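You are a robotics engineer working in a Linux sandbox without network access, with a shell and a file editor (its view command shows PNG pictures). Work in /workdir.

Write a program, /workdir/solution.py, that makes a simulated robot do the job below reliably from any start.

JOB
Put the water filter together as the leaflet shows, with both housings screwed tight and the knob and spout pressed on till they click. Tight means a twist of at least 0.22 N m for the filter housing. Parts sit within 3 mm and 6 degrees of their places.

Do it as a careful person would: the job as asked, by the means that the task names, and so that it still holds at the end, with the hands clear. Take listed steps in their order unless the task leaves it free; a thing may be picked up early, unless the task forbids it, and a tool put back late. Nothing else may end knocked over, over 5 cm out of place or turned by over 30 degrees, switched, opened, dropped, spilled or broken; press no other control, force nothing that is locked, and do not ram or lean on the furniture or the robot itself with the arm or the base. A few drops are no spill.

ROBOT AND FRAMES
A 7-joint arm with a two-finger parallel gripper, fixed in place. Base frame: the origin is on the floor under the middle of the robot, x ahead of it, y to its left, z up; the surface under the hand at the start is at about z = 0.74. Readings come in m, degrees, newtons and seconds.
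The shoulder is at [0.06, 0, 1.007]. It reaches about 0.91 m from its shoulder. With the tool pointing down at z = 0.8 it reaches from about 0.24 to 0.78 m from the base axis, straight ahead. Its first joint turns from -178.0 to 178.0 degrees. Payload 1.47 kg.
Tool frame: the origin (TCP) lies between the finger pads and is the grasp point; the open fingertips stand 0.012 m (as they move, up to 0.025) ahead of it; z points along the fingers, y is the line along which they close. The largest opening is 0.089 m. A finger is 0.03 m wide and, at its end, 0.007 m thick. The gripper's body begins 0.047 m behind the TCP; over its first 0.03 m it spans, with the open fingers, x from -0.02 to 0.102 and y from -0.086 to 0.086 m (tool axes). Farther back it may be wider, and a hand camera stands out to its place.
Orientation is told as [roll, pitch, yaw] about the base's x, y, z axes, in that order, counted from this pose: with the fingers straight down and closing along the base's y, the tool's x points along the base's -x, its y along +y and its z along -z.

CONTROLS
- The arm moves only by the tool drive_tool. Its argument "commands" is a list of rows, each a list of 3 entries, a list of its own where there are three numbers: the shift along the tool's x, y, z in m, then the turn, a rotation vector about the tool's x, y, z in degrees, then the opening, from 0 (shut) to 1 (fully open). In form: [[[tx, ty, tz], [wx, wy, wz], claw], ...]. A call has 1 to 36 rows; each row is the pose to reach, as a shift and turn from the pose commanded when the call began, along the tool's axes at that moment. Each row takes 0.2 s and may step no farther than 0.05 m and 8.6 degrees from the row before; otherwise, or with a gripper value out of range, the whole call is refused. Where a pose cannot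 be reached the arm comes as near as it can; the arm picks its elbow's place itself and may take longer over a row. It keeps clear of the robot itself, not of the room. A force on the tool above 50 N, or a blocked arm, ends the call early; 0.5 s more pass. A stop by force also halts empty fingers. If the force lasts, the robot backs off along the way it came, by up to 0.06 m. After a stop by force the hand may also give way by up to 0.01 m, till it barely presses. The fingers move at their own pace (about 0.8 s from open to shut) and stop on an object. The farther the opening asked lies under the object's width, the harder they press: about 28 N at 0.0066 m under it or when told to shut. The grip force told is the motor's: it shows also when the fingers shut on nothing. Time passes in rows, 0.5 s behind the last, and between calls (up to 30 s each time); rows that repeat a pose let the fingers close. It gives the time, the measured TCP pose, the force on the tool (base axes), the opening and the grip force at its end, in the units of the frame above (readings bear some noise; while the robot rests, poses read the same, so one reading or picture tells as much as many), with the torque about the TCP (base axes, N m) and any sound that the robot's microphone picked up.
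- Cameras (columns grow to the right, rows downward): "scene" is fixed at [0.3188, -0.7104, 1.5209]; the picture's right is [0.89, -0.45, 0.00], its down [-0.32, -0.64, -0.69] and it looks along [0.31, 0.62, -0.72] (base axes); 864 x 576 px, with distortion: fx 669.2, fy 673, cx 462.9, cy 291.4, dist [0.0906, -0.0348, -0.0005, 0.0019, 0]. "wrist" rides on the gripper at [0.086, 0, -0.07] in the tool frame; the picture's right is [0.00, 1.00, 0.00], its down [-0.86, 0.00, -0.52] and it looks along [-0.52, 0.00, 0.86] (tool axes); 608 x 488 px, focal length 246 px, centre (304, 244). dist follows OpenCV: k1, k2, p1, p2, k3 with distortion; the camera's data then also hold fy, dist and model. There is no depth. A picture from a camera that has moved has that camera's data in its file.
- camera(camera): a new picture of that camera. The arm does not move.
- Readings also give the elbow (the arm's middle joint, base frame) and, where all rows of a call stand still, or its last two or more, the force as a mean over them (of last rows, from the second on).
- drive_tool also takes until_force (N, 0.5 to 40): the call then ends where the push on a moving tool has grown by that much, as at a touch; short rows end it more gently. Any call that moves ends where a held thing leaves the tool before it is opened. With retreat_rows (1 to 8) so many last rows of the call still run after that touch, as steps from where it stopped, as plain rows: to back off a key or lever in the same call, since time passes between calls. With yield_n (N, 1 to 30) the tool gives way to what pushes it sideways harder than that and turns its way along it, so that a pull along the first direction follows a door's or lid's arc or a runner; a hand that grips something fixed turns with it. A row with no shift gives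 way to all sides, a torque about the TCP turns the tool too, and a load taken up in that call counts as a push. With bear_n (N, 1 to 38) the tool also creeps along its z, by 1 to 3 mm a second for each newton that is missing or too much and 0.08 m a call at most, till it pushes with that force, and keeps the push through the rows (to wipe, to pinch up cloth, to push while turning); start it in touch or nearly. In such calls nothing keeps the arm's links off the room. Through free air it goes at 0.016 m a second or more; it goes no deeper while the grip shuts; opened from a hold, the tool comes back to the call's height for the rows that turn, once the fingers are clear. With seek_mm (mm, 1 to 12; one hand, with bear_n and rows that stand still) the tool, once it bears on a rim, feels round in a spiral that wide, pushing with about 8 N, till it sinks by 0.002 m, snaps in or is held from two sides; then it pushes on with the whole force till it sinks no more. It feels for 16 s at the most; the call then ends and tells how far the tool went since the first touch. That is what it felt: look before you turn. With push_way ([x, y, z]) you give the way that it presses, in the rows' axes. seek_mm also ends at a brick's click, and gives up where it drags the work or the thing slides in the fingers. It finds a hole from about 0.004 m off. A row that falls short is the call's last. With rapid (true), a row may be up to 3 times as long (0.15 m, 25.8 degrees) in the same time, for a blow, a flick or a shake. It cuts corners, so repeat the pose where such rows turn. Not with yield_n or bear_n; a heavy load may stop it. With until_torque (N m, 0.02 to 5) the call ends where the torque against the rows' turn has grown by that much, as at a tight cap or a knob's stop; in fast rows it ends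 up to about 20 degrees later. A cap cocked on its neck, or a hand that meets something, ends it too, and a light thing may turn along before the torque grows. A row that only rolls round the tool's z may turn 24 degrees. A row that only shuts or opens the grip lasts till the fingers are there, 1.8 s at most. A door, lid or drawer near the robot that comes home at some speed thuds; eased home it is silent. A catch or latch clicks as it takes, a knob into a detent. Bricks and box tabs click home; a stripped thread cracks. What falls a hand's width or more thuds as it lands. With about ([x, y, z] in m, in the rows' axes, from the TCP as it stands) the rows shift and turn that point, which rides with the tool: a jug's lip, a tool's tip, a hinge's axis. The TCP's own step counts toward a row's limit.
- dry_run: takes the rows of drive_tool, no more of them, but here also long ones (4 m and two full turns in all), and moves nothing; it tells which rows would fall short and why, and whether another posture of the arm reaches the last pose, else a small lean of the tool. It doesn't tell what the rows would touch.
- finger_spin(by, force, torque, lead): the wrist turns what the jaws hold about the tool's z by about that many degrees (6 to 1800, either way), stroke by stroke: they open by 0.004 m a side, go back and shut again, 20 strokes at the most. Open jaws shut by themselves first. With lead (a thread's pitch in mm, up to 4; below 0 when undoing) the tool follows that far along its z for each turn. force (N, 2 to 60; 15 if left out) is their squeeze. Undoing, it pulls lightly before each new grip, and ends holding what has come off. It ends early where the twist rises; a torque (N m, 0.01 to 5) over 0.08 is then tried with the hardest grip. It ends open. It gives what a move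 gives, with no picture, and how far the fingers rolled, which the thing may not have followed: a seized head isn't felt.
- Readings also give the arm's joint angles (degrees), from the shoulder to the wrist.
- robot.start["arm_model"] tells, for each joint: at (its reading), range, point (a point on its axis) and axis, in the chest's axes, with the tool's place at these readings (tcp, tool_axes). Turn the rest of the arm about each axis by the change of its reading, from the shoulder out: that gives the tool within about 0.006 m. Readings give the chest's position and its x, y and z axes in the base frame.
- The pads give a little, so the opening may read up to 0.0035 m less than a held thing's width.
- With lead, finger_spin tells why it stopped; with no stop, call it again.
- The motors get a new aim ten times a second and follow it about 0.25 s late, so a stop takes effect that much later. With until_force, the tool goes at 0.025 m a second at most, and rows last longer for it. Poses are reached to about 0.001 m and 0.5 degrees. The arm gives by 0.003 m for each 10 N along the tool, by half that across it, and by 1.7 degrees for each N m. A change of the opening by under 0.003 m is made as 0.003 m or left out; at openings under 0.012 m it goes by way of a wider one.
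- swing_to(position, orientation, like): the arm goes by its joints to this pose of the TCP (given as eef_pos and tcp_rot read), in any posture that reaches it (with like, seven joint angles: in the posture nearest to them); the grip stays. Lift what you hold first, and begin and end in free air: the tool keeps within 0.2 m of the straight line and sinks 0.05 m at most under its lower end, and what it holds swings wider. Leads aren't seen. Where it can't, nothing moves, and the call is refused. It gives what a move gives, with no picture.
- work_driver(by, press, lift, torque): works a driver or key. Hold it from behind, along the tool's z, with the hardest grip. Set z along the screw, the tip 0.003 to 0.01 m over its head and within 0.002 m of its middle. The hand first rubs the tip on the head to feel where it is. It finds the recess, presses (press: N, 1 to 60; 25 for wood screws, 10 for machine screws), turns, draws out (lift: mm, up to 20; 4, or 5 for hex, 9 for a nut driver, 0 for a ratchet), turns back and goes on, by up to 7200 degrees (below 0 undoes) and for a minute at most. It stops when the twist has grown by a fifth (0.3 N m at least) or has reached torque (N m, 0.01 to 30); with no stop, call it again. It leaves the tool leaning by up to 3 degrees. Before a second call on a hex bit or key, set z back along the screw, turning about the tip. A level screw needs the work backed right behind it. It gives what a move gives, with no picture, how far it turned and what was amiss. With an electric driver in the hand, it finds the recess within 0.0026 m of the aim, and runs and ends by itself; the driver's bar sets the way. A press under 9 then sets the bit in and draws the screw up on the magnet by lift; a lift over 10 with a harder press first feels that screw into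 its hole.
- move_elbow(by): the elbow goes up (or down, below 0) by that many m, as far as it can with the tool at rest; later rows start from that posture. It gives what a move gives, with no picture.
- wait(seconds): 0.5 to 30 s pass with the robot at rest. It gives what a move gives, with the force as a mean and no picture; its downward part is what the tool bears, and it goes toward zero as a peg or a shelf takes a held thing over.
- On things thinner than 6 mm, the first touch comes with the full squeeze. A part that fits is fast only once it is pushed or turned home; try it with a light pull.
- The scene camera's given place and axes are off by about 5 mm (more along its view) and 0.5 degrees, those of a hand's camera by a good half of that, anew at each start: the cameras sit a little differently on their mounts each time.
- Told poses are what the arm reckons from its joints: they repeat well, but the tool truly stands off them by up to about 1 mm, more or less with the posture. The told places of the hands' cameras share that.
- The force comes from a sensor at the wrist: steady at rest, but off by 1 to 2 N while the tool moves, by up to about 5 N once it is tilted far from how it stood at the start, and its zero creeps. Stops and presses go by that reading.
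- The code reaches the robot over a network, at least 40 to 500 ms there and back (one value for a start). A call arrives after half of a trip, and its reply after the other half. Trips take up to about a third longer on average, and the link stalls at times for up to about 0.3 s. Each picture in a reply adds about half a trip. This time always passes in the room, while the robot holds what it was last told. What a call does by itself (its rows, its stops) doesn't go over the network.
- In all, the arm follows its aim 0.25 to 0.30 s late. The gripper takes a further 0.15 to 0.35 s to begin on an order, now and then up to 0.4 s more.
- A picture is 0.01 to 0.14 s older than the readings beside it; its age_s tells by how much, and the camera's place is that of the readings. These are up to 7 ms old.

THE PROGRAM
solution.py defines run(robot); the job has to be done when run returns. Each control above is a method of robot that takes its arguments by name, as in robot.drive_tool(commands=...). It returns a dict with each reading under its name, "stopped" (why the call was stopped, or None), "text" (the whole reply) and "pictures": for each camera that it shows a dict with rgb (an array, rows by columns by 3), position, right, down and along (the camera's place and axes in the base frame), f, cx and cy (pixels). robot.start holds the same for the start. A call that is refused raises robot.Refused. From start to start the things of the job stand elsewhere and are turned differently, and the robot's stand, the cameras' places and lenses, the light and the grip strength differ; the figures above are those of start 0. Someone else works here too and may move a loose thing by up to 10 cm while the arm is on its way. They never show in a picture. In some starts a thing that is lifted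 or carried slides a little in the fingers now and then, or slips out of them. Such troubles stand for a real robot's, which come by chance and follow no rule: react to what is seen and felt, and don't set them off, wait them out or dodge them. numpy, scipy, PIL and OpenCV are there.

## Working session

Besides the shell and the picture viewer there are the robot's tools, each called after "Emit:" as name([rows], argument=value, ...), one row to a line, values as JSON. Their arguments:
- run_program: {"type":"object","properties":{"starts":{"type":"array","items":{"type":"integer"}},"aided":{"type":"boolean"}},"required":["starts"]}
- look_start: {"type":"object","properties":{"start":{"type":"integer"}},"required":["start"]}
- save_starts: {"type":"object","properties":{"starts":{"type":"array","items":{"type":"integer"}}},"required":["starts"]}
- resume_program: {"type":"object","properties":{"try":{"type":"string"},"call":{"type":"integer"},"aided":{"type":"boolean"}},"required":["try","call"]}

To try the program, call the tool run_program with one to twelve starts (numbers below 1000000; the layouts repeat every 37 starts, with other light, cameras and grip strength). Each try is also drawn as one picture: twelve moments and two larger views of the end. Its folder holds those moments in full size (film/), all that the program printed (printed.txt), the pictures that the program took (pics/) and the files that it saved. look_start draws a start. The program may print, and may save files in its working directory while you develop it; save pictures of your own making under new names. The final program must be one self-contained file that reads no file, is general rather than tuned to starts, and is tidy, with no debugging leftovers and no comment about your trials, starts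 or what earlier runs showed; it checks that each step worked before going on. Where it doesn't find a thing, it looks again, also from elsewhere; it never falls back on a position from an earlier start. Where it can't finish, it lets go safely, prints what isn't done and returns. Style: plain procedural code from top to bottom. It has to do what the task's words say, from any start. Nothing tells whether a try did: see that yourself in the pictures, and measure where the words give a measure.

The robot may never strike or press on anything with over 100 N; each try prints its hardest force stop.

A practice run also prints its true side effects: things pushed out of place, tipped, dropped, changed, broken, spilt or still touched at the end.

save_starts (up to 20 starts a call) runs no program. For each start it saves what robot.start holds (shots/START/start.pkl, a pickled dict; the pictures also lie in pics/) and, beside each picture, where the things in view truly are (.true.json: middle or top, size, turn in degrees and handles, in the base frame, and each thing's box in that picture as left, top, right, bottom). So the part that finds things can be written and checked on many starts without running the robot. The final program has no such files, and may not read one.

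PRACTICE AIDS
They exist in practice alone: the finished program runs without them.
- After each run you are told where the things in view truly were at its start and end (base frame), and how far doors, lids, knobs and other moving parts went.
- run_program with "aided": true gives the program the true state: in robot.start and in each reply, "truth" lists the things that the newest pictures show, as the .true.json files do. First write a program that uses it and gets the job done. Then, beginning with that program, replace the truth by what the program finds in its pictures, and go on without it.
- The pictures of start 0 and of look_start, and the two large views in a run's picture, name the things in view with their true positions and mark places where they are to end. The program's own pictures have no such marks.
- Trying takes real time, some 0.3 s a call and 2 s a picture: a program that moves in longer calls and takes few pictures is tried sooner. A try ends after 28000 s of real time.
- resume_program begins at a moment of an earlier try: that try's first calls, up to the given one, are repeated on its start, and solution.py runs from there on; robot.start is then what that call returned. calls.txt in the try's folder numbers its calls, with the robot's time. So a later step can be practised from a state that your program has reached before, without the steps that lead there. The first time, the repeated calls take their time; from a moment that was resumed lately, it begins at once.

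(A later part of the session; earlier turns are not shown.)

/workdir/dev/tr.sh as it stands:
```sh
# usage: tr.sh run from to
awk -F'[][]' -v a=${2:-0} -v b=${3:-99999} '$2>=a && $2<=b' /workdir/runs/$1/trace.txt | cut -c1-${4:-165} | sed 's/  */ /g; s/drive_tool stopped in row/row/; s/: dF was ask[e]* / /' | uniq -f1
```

```bash
cd /workdir; sed -n 1640,1895p solution.py; grep -n -i "open(\|\.save\|imwrite\|truth\|pickle\|json\|start [0-9]\|trial\|debug\|TODO" solution.py; sed -n 1,25p solution.py
```

```text
# ---------------------------------------------------------------- the job

STEPS = [("outer ring", "ring", OUTER_BOSS, 0), ("inner ring", "ring", INNER_BOSS, 0),
         ("white cartridge", "white cartridge", OUTER_BOSS, 14.5),
         ("black cartridge", "black cartridge", INNER_BOSS, 14.5),
         ("outer housing", "housing", OUTER_BOSS, 3.5), ("inner housing", "housing", INNER_BOSS, 3.5),
         ("knob", "knob", STEM, 0), ("spout", "spout", SPOUT_HOLE, -15.5)]
TIGHT = 0.3
CROWN = np.array([0.026, 0, 0.1555])
ACROSS_CROWN = shift(*CROWN) @ turn(Z, [0, 180]) @ frame(TOOL_DOWN)

# Per part: the height over its seat for which the grip is planned, how far it may sink from there,
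# the height over that from which it is lowered, and how much too high it may come to rest.
APPROACH = dict(ring=(0.042, 0.0145, 0.015, 0.02), cartridge=(0.0, 0.0, 0.045, 0.012),
                housing=(0.009, 0.0, 0.125, 0.025), knob=(0.002, 0.0, 0.035, 0.007), spout=(0.002, 0.0, 0.04, 0.007))

# How far a part may be off its seat (aside and above in mm, lean in degrees): once put on, and in the end.
# A seat centres the part that is down on it, so the limit aside leaves room for the error of the measurement.
PUT_ON = dict(ring=(13, 15, 35), cartridge=(5, 2.5, 4), housing=(5, 14, 6), knob=(6, 7, 10), spout=(12, 7, 9))
HOME = (5, 2.8, 5)


def is_at(name, seat, limits):
    """Whether a part is within these limits of its seat."""
    middle = MIDDLE[KIND[name]] * UP
    offset = (carry(THINGS[name], middle) - carry(seat, middle)) / MM
    lean = angle_between(THINGS[name][:3, 2], UP)
    return norm(offset[:2]) < limits[0] and -6 < offset[2] < limits[1] and lean < limits[2]


def way_round(yaw):
    """By how many degrees the spout's hook has to turn back to the front, without passing the housings."""
    return (yaw + 76) % 360 - 76


def seat_aim(name, seat):
    """The aim that brings a part to its seat, turned in any way that keeps it clear of the others.

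    The spout has to be held by its body for that: held by its thin tube, it swivels in the fingers.
    """
    kind = KIND[name]
    above, sink, rise, leeway = APPROACH[kind.split()[-1]]
    yaws = np.arange(-180, 180, 15)
    poses = shift(z=above) @ seat @ turn(Z, yaws)
    costs = np.zeros(len(yaws))
    if kind == "spout":
        room, turning = clearance(BALLS[kind], poses, obstacles(name, "base")), np.abs(way_round(yaws))
        costs = np.where(room > 0.008, turning / 600 + ramp(turning, 100, 200), np.inf)
    return dict(poses=poses, costs=costs, rise=rise, sink=sink, leeway=leeway, narrowest=0.02 * (kind == "spout"))


def from_above(point, ahead):
    """Upright tool poses, turned in all ways, that have point that far ahead of the TCP."""
    return shift(*point) @ turn(Z, np.arange(0, 360, 15)) @ frame(TOOL_DOWN) @ shift(z=-ahead)


def bring(robot, name, seat):
    """Takes a part one step nearer to its seat: onto it, to where it can be gripped better, or into the clear."""
    aims = [seat_aim(name, seat)] + spare_aims(name, carry(THINGS["base"], (-0.2, 0, 0)))
    if STATE["held"]:
        put_down(robot, aims)
    elif STATE["misses"] > 1:
        shove(robot, name)
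    elif not set_aside(robot, pinned(name)):
        plan = first_plan(name, aims)
        if plan:
            pick(robot, name, plan)
            put_down(robot, aims)
        elif not set_aside(robot, in_the_way(name, aims)):
            shove(robot, name)


def set_aside(robot, names):
    """Moves the first of some parts that can be gripped to a free spot; tells whether there was one."""
    for name in names:
        inspect(robot, name)
        aims = spare_aims(name, middle_of(name))
        plan = None if pinned(name) else first_plan(name, aims)
        if plan:
            pick(robot, name, plan)
            put_down(robot, aims)
            return True
    return False


def ease_down(robot, name, seat):
    """Presses a ring that hangs askew on its boss down with the fingertips, one on each side."""
    yaws = heading(THINGS[name][:3, 2]) + np.array([90, -90, 70, -70, 110, -110]) + RANDOM.uniform(-10, 10)
    tools = shift(*seat[:3, 3]) @ turn(Z, yaws) @ frame(TOOL_DOWN) @ shift(z=-fingertip(0.05) - 0.002)
    tool = hover(robot, name, tools[:, None], 0.05)[0]
    for opening in (0.043, 0.049):
        move(robot, shift(z=0.024) @ tool, 0.01)
        jaws(robot, opening)
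        feel(robot, tool, 6, 0.002, dwell=2)
    move(robot, shift(z=HOVER) @ tool, 0.01)


def screw(robot, name, seat):
    """Turns a housing by its top till the twist rises; one that got tight too early is loosened instead.

    A housing that is down but not tight may have dropped past its thread: it is lifted and set on again.
    """
    top = np.r_[seat[:2, 3], THINGS[name][2, 3] + 0.1355]
    tool = hover(robot, name, from_above(top, 0.0075)[:, None], 0.05)[0]
    if feel(robot, tool, 5, 0.004, dwell=2):
        raise Setback(f"the hand met something over the {name}")
    if STATE["fast"]:
        note(robot.finger_spin(by=-540, force=40, lead=-3))
        STATE["fast"] = False
    else:
        if is_at(name, seat, HOME):
            jaws(robot, 0)
            feel(robot, shift(z=0.012) @ tool, 8, 0.001)
            feel(robot, tool, 4, 0.0005, dwell=2)
        for _ in range(3):
            if not STATE["fast"]:
                reply = note(robot.finger_spin(by=540, force=15, torque=TIGHT, lead=3))
                STATE["fast"] = "torque asked for" in (reply["stopped"] or "")
    rest(robot)
    let_go(robot, 0.05, HOVER)


def spout_yaw(seat):
    return way_round(heading(THINGS["spout"][:3, 0]) - heading(seat[:3, 0]))


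def turn_spout(robot, name, seat):
    """Turns the spout by its hook towards the front, a quarter turn at a time; the fingers also set it true.

    A spout that does not come round in this way is put in anew.
    """
    STATE["turns"] += 1
    if STATE["turns"] > 6:
        return bring(robot, name, seat)
    yaw = spout_yaw(seat)
    step = min(yaw, 90)
    poses = seat @ turn(Z, np.linspace(yaw, yaw - step, int(abs(step) / 5) + 3))
    path = hover(robot, name, poses @ ACROSS_CROWN[:, None] @ shift(z=-0.009), 0.036)
    if feel(robot, path[0], 5, 0.004, dwell=2) or not 0.004 < jaws(robot, 0) < 0.014:
        raise Setback("the fingers missed the spout's hook")
    if drive(robot, [*path[1:], path[-1], path[-1]], until_force=12)["stopped"]:
        raise Setback("the spout does not turn")
    THINGS[name] = poses[-1]
    let_go(robot, 0.03, HOVER)


def advance(robot, name, seat):
    """Looks at a part and does the next thing that it needs; tells whether it was already home and fast.

    A part that has clicked is only looked at, and never pulled or turned again.
    """
    kind = KIND[name].split()[-1]
    inspect(robot, name, seat @ turn(Z, np.arange(0, 360, 15 if kind == "spout" else 360)))
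    put_on, home = is_at(name, seat, PUT_ON[kind]), is_at(name, seat, HOME)
    if kind in ("knob", "spout") and STATE["fast"]:
        return put_on and (kind == "knob" or abs(spout_yaw(seat)) < 6)
    if not put_on:
        if kind not in ("cartridge", "housing") or not set_aside(robot, hemmed_in(name)):
            bring(robot, name, seat)
    elif kind == "ring" and not home:
        ease_down(robot, name, seat)
    elif kind == "housing" and not (home and STATE["fast"]):
        screw(robot, name, seat)
    elif kind == "knob":
        THINGS[name], top = seat, carry(seat, (0, 0, 0.023))
        press(robot, name, from_above(top, fingertip(0)), top)
    elif kind == "spout" and (abs(spout_yaw(seat)) > 3 or not STATE["turns"]):
        turn_spout(robot, name, seat)
    elif kind == "spout":
        THINGS[name] = seat
        press(robot, name, seat @ ACROSS_CROWN @ shift(z=-fingertip(0)), carry(seat, CROWN))
    else:
        return home
    return False


def remoteness(name, seat):
    """How far a part is from a seat; one that sits on the other boss, or has not been seen, is farthest."""
    if name not in THINGS:
        return np.inf
    apart = [norm((middle_of(name) - pose[:3, 3])[:2])
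             for pose in (seat, seat_pose(OUTER_BOSS, 0), seat_pose(INNER_BOSS, 0))]
    return apart[0] + (min(apart) < 0.02 < apart[0])


def do_step(robot, kind, seat):
    """Brings a part of this kind to its seat and makes it fast; tells whether that worked."""
    names = [name for name in KIND if KIND[name] == kind and name not in STATE["fitted"]]
    STATE.update(fast=False, barred=[], misses=0)
    patience = 30
    while patience > 0:
        name = min(names, key=lambda name: remoteness(name, seat))
        held = STATE["held"] and STATE["held"][0]
        try:
            if held in names:
                bring(robot, held, seat)
            elif held:
                put_down(robot, spare_aims(held, tool_now()[:3, 3]))
            elif advance(robot, name, seat):
                THINGS[name] = seat
                STATE["fitted"].add(name)
                return True
        except (Setback, robot.Refused) as setback:
            recover(robot, setback)
        patience -= 10 if name in STATE["sought"] & set(missing()) else 1
    return False


def recover(robot, setback):
    """Reports a setback and takes the hand out of it; the place that led to it is avoided for a while."""
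    print("trying again:", setback)
    STATE["barred"] = STATE["barred"][-2:] + [STATE["goal"]]
    for _ in range(2):
        try:
            return withdraw(robot)
        except (Setback, robot.Refused) as further:
            print("while drawing back:", further)


def get_bearings(robot):
    """Surveys the table, from other places where that fails; tells whether it worked."""
    for azimuths, outward in SWEEPS * 2:
        try:
            survey(robot, azimuths, outward)
            return True
        except (Setback, robot.Refused) as setback:
            recover(robot, setback)
    return False


def stand_clear(robot):
    """Puts down what the hand may still hold, if need be right below it, and takes the hand up high."""
    for attempt in range(4):
        try:
            if STATE["held"] and attempt < 2:
                put_down(robot, spare_aims(STATE["held"][0], tool_now()[:3, 3]))
            if STATE["held"]:
                feel(robot, shift(z=STATE["table"] - tool_now()[2, 3]) @ STATE["aim"], 4, 0.005)
                let_go(robot, STATE["grip"][1])
            overview(robot, [heading(tool_now()[:3, 3]) * (1 - attempt / 3)], 0.5)
            return
        except (Setback, robot.Refused) as setback:
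            recover(robot, setback)


def run(robot):
    note(robot.start)
    STATE["aim"] = tool_now()
    steps = list(STEPS)
    if get_bearings(robot):
        while steps and do_step(robot, steps[0][1], seat_pose(*steps[0][2:])):
            steps.pop(0)
    stand_clear(robot)
    print("not done: " + ", ".join(step[0] for step in steps) if steps else "the filter is put together")


"""Assembles the water filter: rings, cartridges, housings, knob and spout, in the leaflet's order.

Every thing is found with the wrist camera, every move is checked against a model of the table,
and every step is confirmed by a picture, a force or a sound before the next one begins.
Lengths are in metres and poses are 4 x 4 matrices in the base frame, unless said otherwise.
"""
import warnings

import cv2
import numpy as np
from scipy.ndimage import map_coordinates
from scipy.spatial.transform import Rotation

warnings.filterwarnings("ignore", message="Gimbal lock")
inv, norm = np.linalg.inv, np.linalg.norm
X, Y, Z = 0, 1, 2
MM = 0.001
UP = np.array([0.0, 0.0, 1.0])
RANDOM = np.random.default_rng(0)


# ---------------------------------------------------------------- poses

def rotation(axis, angle):
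    """Rotation matrices about a coordinate axis; the angles are in radians."""
```

```bash
cd /workdir; head -5 runs/074_start256/calls.txt | cut -c1-250; for d in runs/074_start*; do echo "$d: spins $(grep -c finger_spin $d/calls.txt) | $(tr '\n' '|' < $d/printed.txt | cut -c1-260)"; done; grep finger_spin runs/074_start256/calls.txt | cut -c1-300; bash dev/tr.sh 074_start279 1 5 2>&1 | head
```

```text
1 3.8 s swing_to
2 4.9 s wait
3 4.9 s camera
4 7.1 s swing_to
5 8.2 s wait
runs/074_start225: spins 6 | the filter is put together|
runs/074_start226: spins 4 | the filter is put together|
runs/074_start230: spins 6 | the filter is put together|
runs/074_start235: spins 4 | the filter is put together|
runs/074_start238: spins 4 | the filter is put together|
runs/074_start243: spins 5 | the filter is put together|
runs/074_start246: spins 6 | the filter is put together|
runs/074_start251: spins 6 | the filter is put together|
runs/074_start253: spins 6 | the filter is put together|
runs/074_start255: spins 5 | the filter is put together|
runs/074_start256: spins 6 | trying again: stopped in row 12: the held thing left the tool; the commanded pose is now the measured one|the filter is put together|
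runs/074_start279: spins 4 | trying again: the fingers missed the second ring|the filter is put together|
262 463.4 s finger_spin
263 505.2 s finger_spin
264 517.7 s finger_spin
346 685.6 s finger_spin
347 735.2 s finger_spin
348 747.4 s finger_spin
awk: fatal: cannot open file `/workdir/runs/074_start279/trace.txt' for reading: No such file or directory
```

View /workdir/runs/074_start279/film.png

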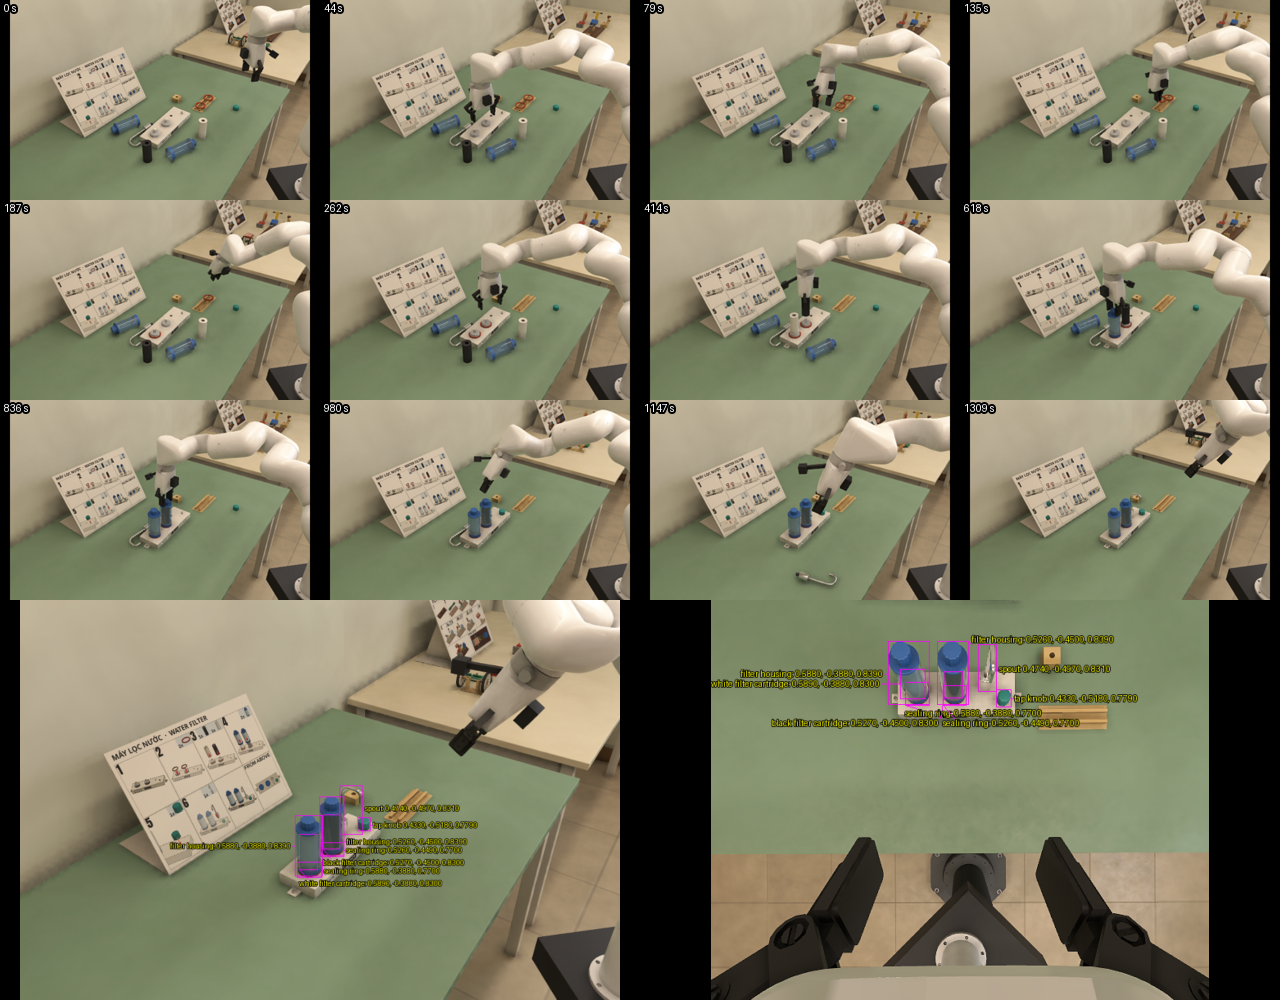

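Emit:
run_program(starts=[257,217,218,219,220,221,222,223,224,227,228,229])

```text
start 257: the program ran to its end; ended at 1125 s after 560 calls; force stops 0; side effects: none; picture: runs/075_start257/film.png
truly, at the start (base frame, m): sealing ring middle [0.54, -0.395, 0.754], turned -90.0 degrees; white filter cartridge middle [0.759, 0.286, 0.787], turned 31.0 degrees; sealing ring middle [0.54, -0.485, 0.754], turned -90.0 degrees; black filter cartridge middle [0.732, -0.011, 0.787], turned 161.0 degrees; filter housing middle [0.581, 0.061, 0.768], turned -42.0 degrees; filter housing middle [0.734, 0.101, 0.768], turned -127.0 degrees; spout middle [0.716, -0.114, 0.751], turned -178.0 degrees; tap knob middle [0.441, -0.25, 0.751], turned 126.0 degrees
truly, at the end (base frame, m): sealing ring middle [0.591, -0.058, 0.77], turned -83.0 degrees; white filter cartridge middle [0.591, -0.058, 0.83], turned 26.0 degrees; sealing ring middle [0.59, -0.146, 0.77], turned -83.0 degrees; black filter cartridge middle [0.59, -0.146, 0.83], turned 155.0 degrees; filter housing middle [0.59, -0.058, 0.839], turned 88.0 degrees; filter housing middle [0.59, -0.146, 0.839], turned -111.0 degrees; spout middle [0.587, -0.216, 0.831], turned -90.0 degrees; tap knob middle [0.572, -0.26, 0.779], turned 126.0 degrees
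the filter is put together

start 217: the program ran to its end; ended at 1111 s after 539 calls; force stops 0; side effects: none; picture: runs/075_start217/film.png
truly, at the start (base frame, m): sealing ring middle [0.54, -0.245, 0.754], turned -90.0 degrees; white filter cartridge middle [0.747, 0.053, 0.787], turned -72.0 degrees; sealing ring middle [0.54, -0.335, 0.754], turned -90.0 degrees; black filter cartridge middle [0.433, 0.098, 0.787], turned -88.0 degrees; filter housing middle [0.682, -0.055, 0.768], turned 72.0 degrees; filter housing middle [0.577, 0.225, 0.768], turned -37.0 degrees; spout middle [0.699, -0.304, 0.751], turned 72.0 degrees; tap knob middle [0.571, -0.431, 0.751], turned 17.0 degrees
truly, at the end (base frame, m): sealing ring middle [0.59, 0.092, 0.77], turned -89.0 degrees; white filter cartridge middle [0.59, 0.092, 0.83], turned -72.0 degrees; sealing ring middle [0.589, 0.004, 0.77], turned -103.0 degrees; black filter cartridge middle [0.591, 0.004, 0.83], turned -83.0 degrees; filter housing middle [0.59, 0.004, 0.839], turned -96.0 degrees; filter housing middle [0.59, 0.092, 0.839], turned 106.0 degrees; spout middle [0.587, -0.066, 0.831], turned -90.0 degrees; tap knob middle [0.572, -0.11, 0.779], turned 13.0 degrees
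the filter is put together

start 218: the program ran to its end; ended at 1356 s after 718 calls; force stops 0; side effects: none; picture: runs/075_start218/film.png
truly, at the start (base frame, m): sealing ring middle [0.32, -0.516, 0.754], turned -134.0 degrees; white filter cartridge middle [0.711, -0.447, 0.787], turned 9.0 degrees; sealing ring middle [0.251, -0.583, 0.754], turned -135.0 degrees; black filter cartridge middle [0.441, -0.14, 0.787], turned -22.0 degrees; filter housing middle [0.505, -0.278, 0.768], turned 171.0 degrees; filter housing middle [0.743, -0.276, 0.768], turned 70.0 degrees; spout middle [0.581, -0.423, 0.75], turned 96.0 degrees; tap knob middle [0.497, -0.707, 0.751], turned -136.0 degrees
truly, at the end (base frame, m): sealing ring middle [0.588, -0.317, 0.77], turned 160.0 degrees; white filter cartridge middle [0.589, -0.316, 0.83], turned 10.0 degrees; sealing ring middle [0.526, -0.379, 0.77], turned -79.0 degrees; black filter cartridge middle [0.527, -0.379, 0.83], turned -22.0 degrees; filter housing middle [0.588, -0.317, 0.839], turned 109.0 degrees; filter housing middle [0.526, -0.379, 0.839], turned -163.0 degrees; spout middle [0.474, -0.426, 0.831], turned -135.0 degrees; tap knob middle [0.433, -0.447, 0.779], turned -135.0 degrees
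trying again: the fingers missed the first ring
trying again: stopped in row 9: the held thing left the tool; the commanded pose is now the measured one
trying again: the fingers missed the first ring
trying again: the fingers missed the first ring
trying again: stopped in row 9: the held thing left the tool; the commanded pose is now the measured one
the filter is put together

start 219: the program ran to its end; ended at 1473 s after 759 calls; force stops 0; side effects: none; picture: runs/075_start219/film.png
truly, at the start (base frame, m): sealing ring middle [0.54, -0.106, 0.754], turned -90.0 degrees; white filter cartridge middle [0.564, 0.505, 0.787], turned 67.0 degrees; sealing ring middle [0.54, -0.185, 0.754], turned -90.0 degrees; black filter cartridge middle [0.621, 0.433, 0.787], turned 149.0 degrees; filter housing middle [0.44, 0.465, 0.768], turned 150.0 degrees; filter housing middle [0.736, 0.448, 0.768], turned 85.0 degrees; spout middle [0.714, 0.002, 0.751], turned 24.0 degrees; tap knob middle [0.405, 0.144, 0.751], turned 75.0 degrees
truly, at the end (base frame, m): sealing ring middle [0.59, 0.242, 0.77], turned -87.0 degrees; white filter cartridge middle [0.591, 0.242, 0.83], turned 69.0 degrees; sealing ring middle [0.59, 0.154, 0.77], turned -61.0 degrees; black filter cartridge middle [0.591, 0.154, 0.83], turned 153.0 degrees; filter housing middle [0.59, 0.242, 0.839], turned 134.0 degrees; filter housing middle [0.861, 0.442, 0.768], turned 177.0 degrees; spout middle [0.714, 0.002, 0.751], turned 24.0 degrees; tap knob middle [0.405, 0.144, 0.751], turned 75.0 degrees
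trying again: stopped in row 22: the held thing left the tool; the commanded pose is now the measured one
trying again: stopped in row 5: the held thing left the tool; the commanded pose is now the measured one
trying again: no way to the second housing
trying again: no way to the second housing
trying again: no way to the second housing
trying again: no way to the second housing
trying again: no way to the second housing
trying again: no way to the second housing
trying again: no way to the second housing
trying again: no way to the second housing
trying again: no way to the second housing
trying again: no way to the second housing
trying again: no way to the second housing
trying again: no way to the second housing
trying again: no way to the second housing
trying again: no way to the second housing
trying again: no way to the second housing
trying again: no way to the second housing
trying again: no way to the second housing
trying again: no way to the second housing
trying again: no way to the second housing
trying again: no way to the second housing
trying again: no way to the second housing
trying again: no way to the second housing
trying again: no way to the second housing
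trying again: no way to the second housing
trying again: no way to the second housing
trying again: no way to the second housing
trying again: no way to the second housing
trying again: no way to the second housing
trying again: no way to the second housing
trying again: no way to the second housing
trying again: no way to the second housing
not done: inner housing, knob, spout

start 220: the program ran to its end; ended at 1354 s after 582 calls; force stops 0; side effects: none; picture: runs/075_start220/film.png
truly, at the start (base frame, m): sealing ring middle [0.54, -0.395, 0.754], turned -90.0 degrees; white filter cartridge middle [0.759, 0.286, 0.787], turned 31.0 degrees; sealing ring middle [0.54, -0.485, 0.754], turned -90.0 degrees; black filter cartridge middle [0.732, -0.01, 0.787], turned 161.0 degrees; filter housing middle [0.581, 0.062, 0.768], turned -42.0 degrees; filter housing middle [0.734, 0.102, 0.768], turned -127.0 degrees; spout middle [0.716, -0.114, 0.751], turned -178.0 degrees; tap knob middle [0.441, -0.25, 0.751], turned 127.0 degrees
truly, at the end (base frame, m): sealing ring middle [0.59, -0.057, 0.77], turned -90.0 degrees; white filter cartridge middle [0.591, -0.057, 0.83], turned 27.0 degrees; sealing ring middle [0.59, -0.146, 0.77], turned -94.0 degrees; black filter cartridge middle [0.591, -0.146, 0.83], turned 155.0 degrees; filter housing middle [0.59, -0.058, 0.839], turned 80.0 degrees; filter housing middle [0.59, -0.146, 0.839], turned -111.0 degrees; spout middle [0.587, -0.216, 0.831], turned -90.0 degrees; tap knob middle [0.572, -0.26, 0.779], turned 127.0 degrees
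trying again: the first housing is no longer where it was
trying again: stopped in row 5: the held thing left the tool; the commanded pose is now the measured one
the filter is put together

start 221: the program ran to its end; ended at 1117 s after 501 calls; force stops 0; side effects: none; picture: runs/075_start221/film.png
truly, at the start (base frame, m): sealing ring middle [0.589, -0.195, 0.754], turned -86.0 degrees; white filter cartridge middle [0.571, 0.097, 0.787], turned 80.0 degrees; sealing ring middle [0.589, -0.289, 0.754], turned -91.0 degrees; black filter cartridge middle [0.568, 0.255, 0.787], turned -13.0 degrees; filter housing middle [0.627, 0.525, 0.768], turned 103.0 degrees; filter housing middle [0.688, 0.295, 0.768], turned 144.0 degrees; spout middle [0.738, 0.043, 0.751], turned 138.0 degrees; tap knob middle [0.541, 0.015, 0.751], turned -40.0 degrees
truly, at the end (base frame, m): sealing ring middle [0.64, 0.142, 0.77], turned -76.0 degrees; white filter cartridge middle [0.64, 0.142, 0.83], turned 90.0 degrees; sealing ring middle [0.639, 0.054, 0.77], turned -88.0 degrees; black filter cartridge middle [0.64, 0.054, 0.83], turned -13.0 degrees; filter housing middle [0.64, 0.054, 0.839], turned -85.0 degrees; filter housing middle [0.64, 0.142, 0.839], turned 119.0 degrees; spout middle [0.637, -0.016, 0.831], turned -90.0 degrees; tap knob middle [0.622, -0.06, 0.779], turned -45.0 degrees
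the filter is put together

start 222: the program ran to its end; ended at 1406 s after 733 calls; force stops 0; side effects: none; picture: runs/075_start222/film.png
truly, at the start (base frame, m): sealing ring middle [0.59, -0.345, 0.754], turned -90.0 degrees; white filter cartridge middle [0.515, -0.017, 0.787], turned 167.0 degrees; sealing ring middle [0.59, -0.435, 0.754], turned -90.0 degrees; black filter cartridge middle [0.803, -0.045, 0.787], turned 32.0 degrees; filter housing middle [0.764, 0.11, 0.768], turned 89.0 degrees; filter housing middle [0.531, 0.176, 0.768], turned -22.0 degrees; spout middle [0.767, -0.08, 0.751], turned -67.0 degrees; tap knob middle [0.736, -0.208, 0.751], turned 24.0 degrees
truly, at the end (base frame, m): sealing ring middle [0.64, -0.008, 0.77], turned -93.0 degrees; white filter cartridge middle [0.64, -0.008, 0.83], turned 167.0 degrees; sealing ring middle [0.639, -0.096, 0.77], turned -89.0 degrees; black filter cartridge middle [0.64, -0.096, 0.83], turned -75.0 degrees; filter housing middle [0.64, -0.008, 0.839], turned 115.0 degrees; filter housing middle [0.64, -0.096, 0.839], turned -167.0 degrees; spout middle [0.637, -0.166, 0.831], turned -90.0 degrees; tap knob middle [0.622, -0.21, 0.779], turned 29.0 degrees
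the black cartridge does not go in, and is taken anew
trying again: stopped in row 11: the held thing left the tool; the commanded pose is now the measured one
the filter is put together

start 223: the program ran to its end; ended at 3309 s after 1581 calls; force stops 0; side effects: none; picture: runs/075_start223/film.png
truly, at the start (base frame, m): sealing ring middle [0.59, -0.345, 0.754], turned -90.0 degrees; white filter cartridge middle [0.549, -0.167, 0.787], turned 101.0 degrees; sealing ring middle [0.59, -0.435, 0.754], turned -90.0 degrees; black filter cartridge middle [0.474, -0.07, 0.787], turned 168.0 degrees; filter housing middle [0.701, 0.079, 0.768], turned 50.0 degrees; filter housing middle [0.736, 0.319, 0.768], turned -104.0 degrees; spout middle [0.775, -0.029, 0.751], turned -20.0 degrees; tap knob middle [0.768, -0.496, 0.751], turned 83.0 degrees
truly, at the end (base frame, m): sealing ring middle [0.64, -0.008, 0.77], turned -86.0 degrees; white filter cartridge middle [0.641, -0.008, 0.83], turned 109.0 degrees; sealing ring middle [0.64, -0.096, 0.77], turned -59.0 degrees; black filter cartridge middle [0.64, -0.096, 0.83], turned 163.0 degrees; filter housing middle [0.64, -0.008, 0.839], turned 93.0 degrees; filter housing middle [0.64, -0.096, 0.839], turned -117.0 degrees; spout middle [0.637, -0.166, 0.831], turned -90.0 degrees; tap knob middle [0.622, -0.21, 0.779], turned -60.0 degrees
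trying again: stopped in row 8: the held thing left the tool; the commanded pose is now the measured one
trying again: the knob has left the fingers
trying again: stopped in row 7: the held thing left the tool; the commanded pose is now the measured one
trying again: stopped in row 2: the held thing left the tool; the commanded pose is now the measured one
trying again: the spout could not be measured
trying again: no free way for the arm
trying again: the hand met something on its way to the spout
trying again: the spout could not be measured
trying again: the spout could not be measured
trying again: the spout could not be measured
trying again: the spout could not be measured
trying again: the spout could not be measured
trying again: the spout could not be measured
trying again: the spout could not be measured
the filter is put together

start 224: the program ran to its end; ended at 1187 s after 611 calls; force stops 0; side effects: none; picture: runs/075_start224/film.png
truly, at the start (base frame, m): sealing ring middle [0.54, -0.145, 0.754], turned -90.0 degrees; white filter cartridge middle [0.61, 0.457, 0.787], turned 7.0 degrees; sealing ring middle [0.54, -0.235, 0.754], turned -90.0 degrees; black filter cartridge middle [0.444, 0.148, 0.787], turned 8.0 degrees; filter housing middle [0.418, 0.331, 0.768], turned 84.0 degrees; filter housing middle [0.785, 0.455, 0.768], turned 69.0 degrees; spout middle [0.623, -0.139, 0.751], turned 126.0 degrees; tap knob middle [0.698, 0.062, 0.751], turned 27.0 degrees
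truly, at the end (base frame, m): sealing ring middle [0.59, 0.192, 0.77], turned -84.0 degrees; white filter cartridge middle [0.59, 0.192, 0.83], turned 12.0 degrees; sealing ring middle [0.59, 0.104, 0.77], turned -63.0 degrees; black filter cartridge middle [0.591, 0.105, 0.83], turned 0.0 degrees; filter housing middle [0.59, 0.192, 0.839], turned 107.0 degrees; filter housing middle [0.59, 0.104, 0.839], turned -98.0 degrees; spout middle [0.587, 0.034, 0.831], turned -90.0 degrees; tap knob middle [0.572, -0.01, 0.779], turned 32.0 degrees
trying again: stopped in row 7: the held thing left the tool; the commanded pose is now the measured one
trying again: stopped in row 12: the held thing left the tool; the commanded pose is now the measured one
trying again: stopped in row 12: the held thing left the tool; the commanded pose is now the measured one
the filter is put together

start 227: the program ran to its end; ended at 1307 s after 612 calls; force stops 0; side effects: none; picture: runs/075_start227/film.png
truly, at the start (base frame, m): sealing ring middle [0.539, -0.2, 0.754], turned -90.0 degrees; white filter cartridge middle [0.63, 0.441, 0.787], turned -48.0 degrees; sealing ring middle [0.54, -0.285, 0.754], turned -90.0 degrees; black filter cartridge middle [0.517, 0.089, 0.787], turned -128.0 degrees; filter housing middle [0.714, 0.0, 0.768], turned -105.0 degrees; filter housing middle [0.656, 0.329, 0.768], turned 179.0 degrees; spout middle [0.47, -0.093, 0.751], turned -93.0 degrees; tap knob middle [0.795, -0.145, 0.751], turned 158.0 degrees
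truly, at the end (base frame, m): sealing ring middle [0.59, 0.142, 0.77], turned -97.0 degrees; white filter cartridge middle [0.59, 0.142, 0.83], turned -43.0 degrees; sealing ring middle [0.59, 0.054, 0.77], turned 5.0 degrees; black filter cartridge middle [0.591, 0.054, 0.83], turned -114.0 degrees; filter housing middle [0.59, 0.142, 0.839], turned 138.0 degrees; filter housing middle [0.59, 0.054, 0.839], turned -91.0 degrees; spout middle [0.587, -0.016, 0.831], turned -90.0 degrees; tap knob middle [0.572, -0.06, 0.779], turned 152.0 degrees
trying again: stopped in row 4: the held thing left the tool; the commanded pose is now the measured one
trying again: stopped in row 6: the held thing left the tool; the commanded pose is now the measured one
trying again: stopped in row 9: the held thing left the tool; the commanded pose is now the measured one
the filter is put together

start 228: the program ran to its end; ended at 1393 s after 580 calls; force stops 0; side effects: none; picture: runs/075_start228/film.png
truly, at the start (base frame, m): sealing ring middle [0.59, -0.195, 0.754], turned -90.0 degrees; white filter cartridge middle [0.551, 0.449, 0.787], turned -64.0 degrees; sealing ring middle [0.59, -0.285, 0.754], turned -90.0 degrees; black filter cartridge middle [0.567, 0.073, 0.787], turned 164.0 degrees; filter housing middle [0.462, 0.078, 0.768], turned 131.0 degrees; filter housing middle [0.695, 0.303, 0.768], turned -16.0 degrees; spout middle [0.73, -0.2, 0.751], turned 80.0 degrees; tap knob middle [0.554, -0.075, 0.751], turned 34.0 degrees
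truly, at the end (base frame, m): sealing ring middle [0.639, 0.142, 0.77], turned -95.0 degrees; white filter cartridge middle [0.641, 0.142, 0.83], turned -59.0 degrees; sealing ring middle [0.64, 0.054, 0.77], turned -92.0 degrees; black filter cartridge middle [0.64, 0.054, 0.83], turned 169.0 degrees; filter housing middle [0.64, 0.054, 0.839], turned 176.0 degrees; filter housing middle [0.64, 0.142, 0.839], turned -72.0 degrees; spout middle [0.637, -0.016, 0.831], turned -90.0 degrees; tap knob middle [0.622, -0.06, 0.779], turned 29.0 degrees
the filter is put together

start 229: the program ran to its end; ended at 1319 s after 660 calls; force stops 0; side effects: none; picture: runs/075_start229/film.png
truly, at the start (base frame, m): sealing ring middle [0.587, -0.148, 0.754], turned -91.0 degrees; white filter cartridge middle [0.54, 0.068, 0.787], turned -16.0 degrees; sealing ring middle [0.59, -0.235, 0.754], turned -90.0 degrees; black filter cartridge middle [0.515, 0.292, 0.787], turned -51.0 degrees; filter housing middle [0.822, 0.25, 0.768], turned 86.0 degrees; filter housing middle [0.563, 0.452, 0.768], turned -27.0 degrees; spout middle [0.569, -0.078, 0.75], turned -132.0 degrees; tap knob middle [0.813, -0.206, 0.751], turned -111.0 degrees
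truly, at the end (base frame, m): sealing ring middle [0.64, 0.192, 0.77], turned -94.0 degrees; white filter cartridge middle [0.639, 0.193, 0.83], turned -3.0 degrees; sealing ring middle [0.64, 0.104, 0.77], turned -70.0 degrees; black filter cartridge middle [0.64, 0.104, 0.83], turned -50.0 degrees; filter housing middle [0.64, 0.192, 0.839], turned 118.0 degrees; filter housing middle [0.64, 0.104, 0.839], turned -93.0 degrees; spout middle [0.637, 0.034, 0.831], turned -90.0 degrees; tap knob middle [0.622, -0.01, 0.779], turned -106.0 degrees
trying again: stopped in row 5: the held thing left the tool; the commanded pose is now the measured one
trying again: stopped in row 5: the held thing left the tool; the commanded pose is now the measured one
trying again: stopped in row 4: the held thing left the tool; the commanded pose is now the measured one
the filter is put together
```

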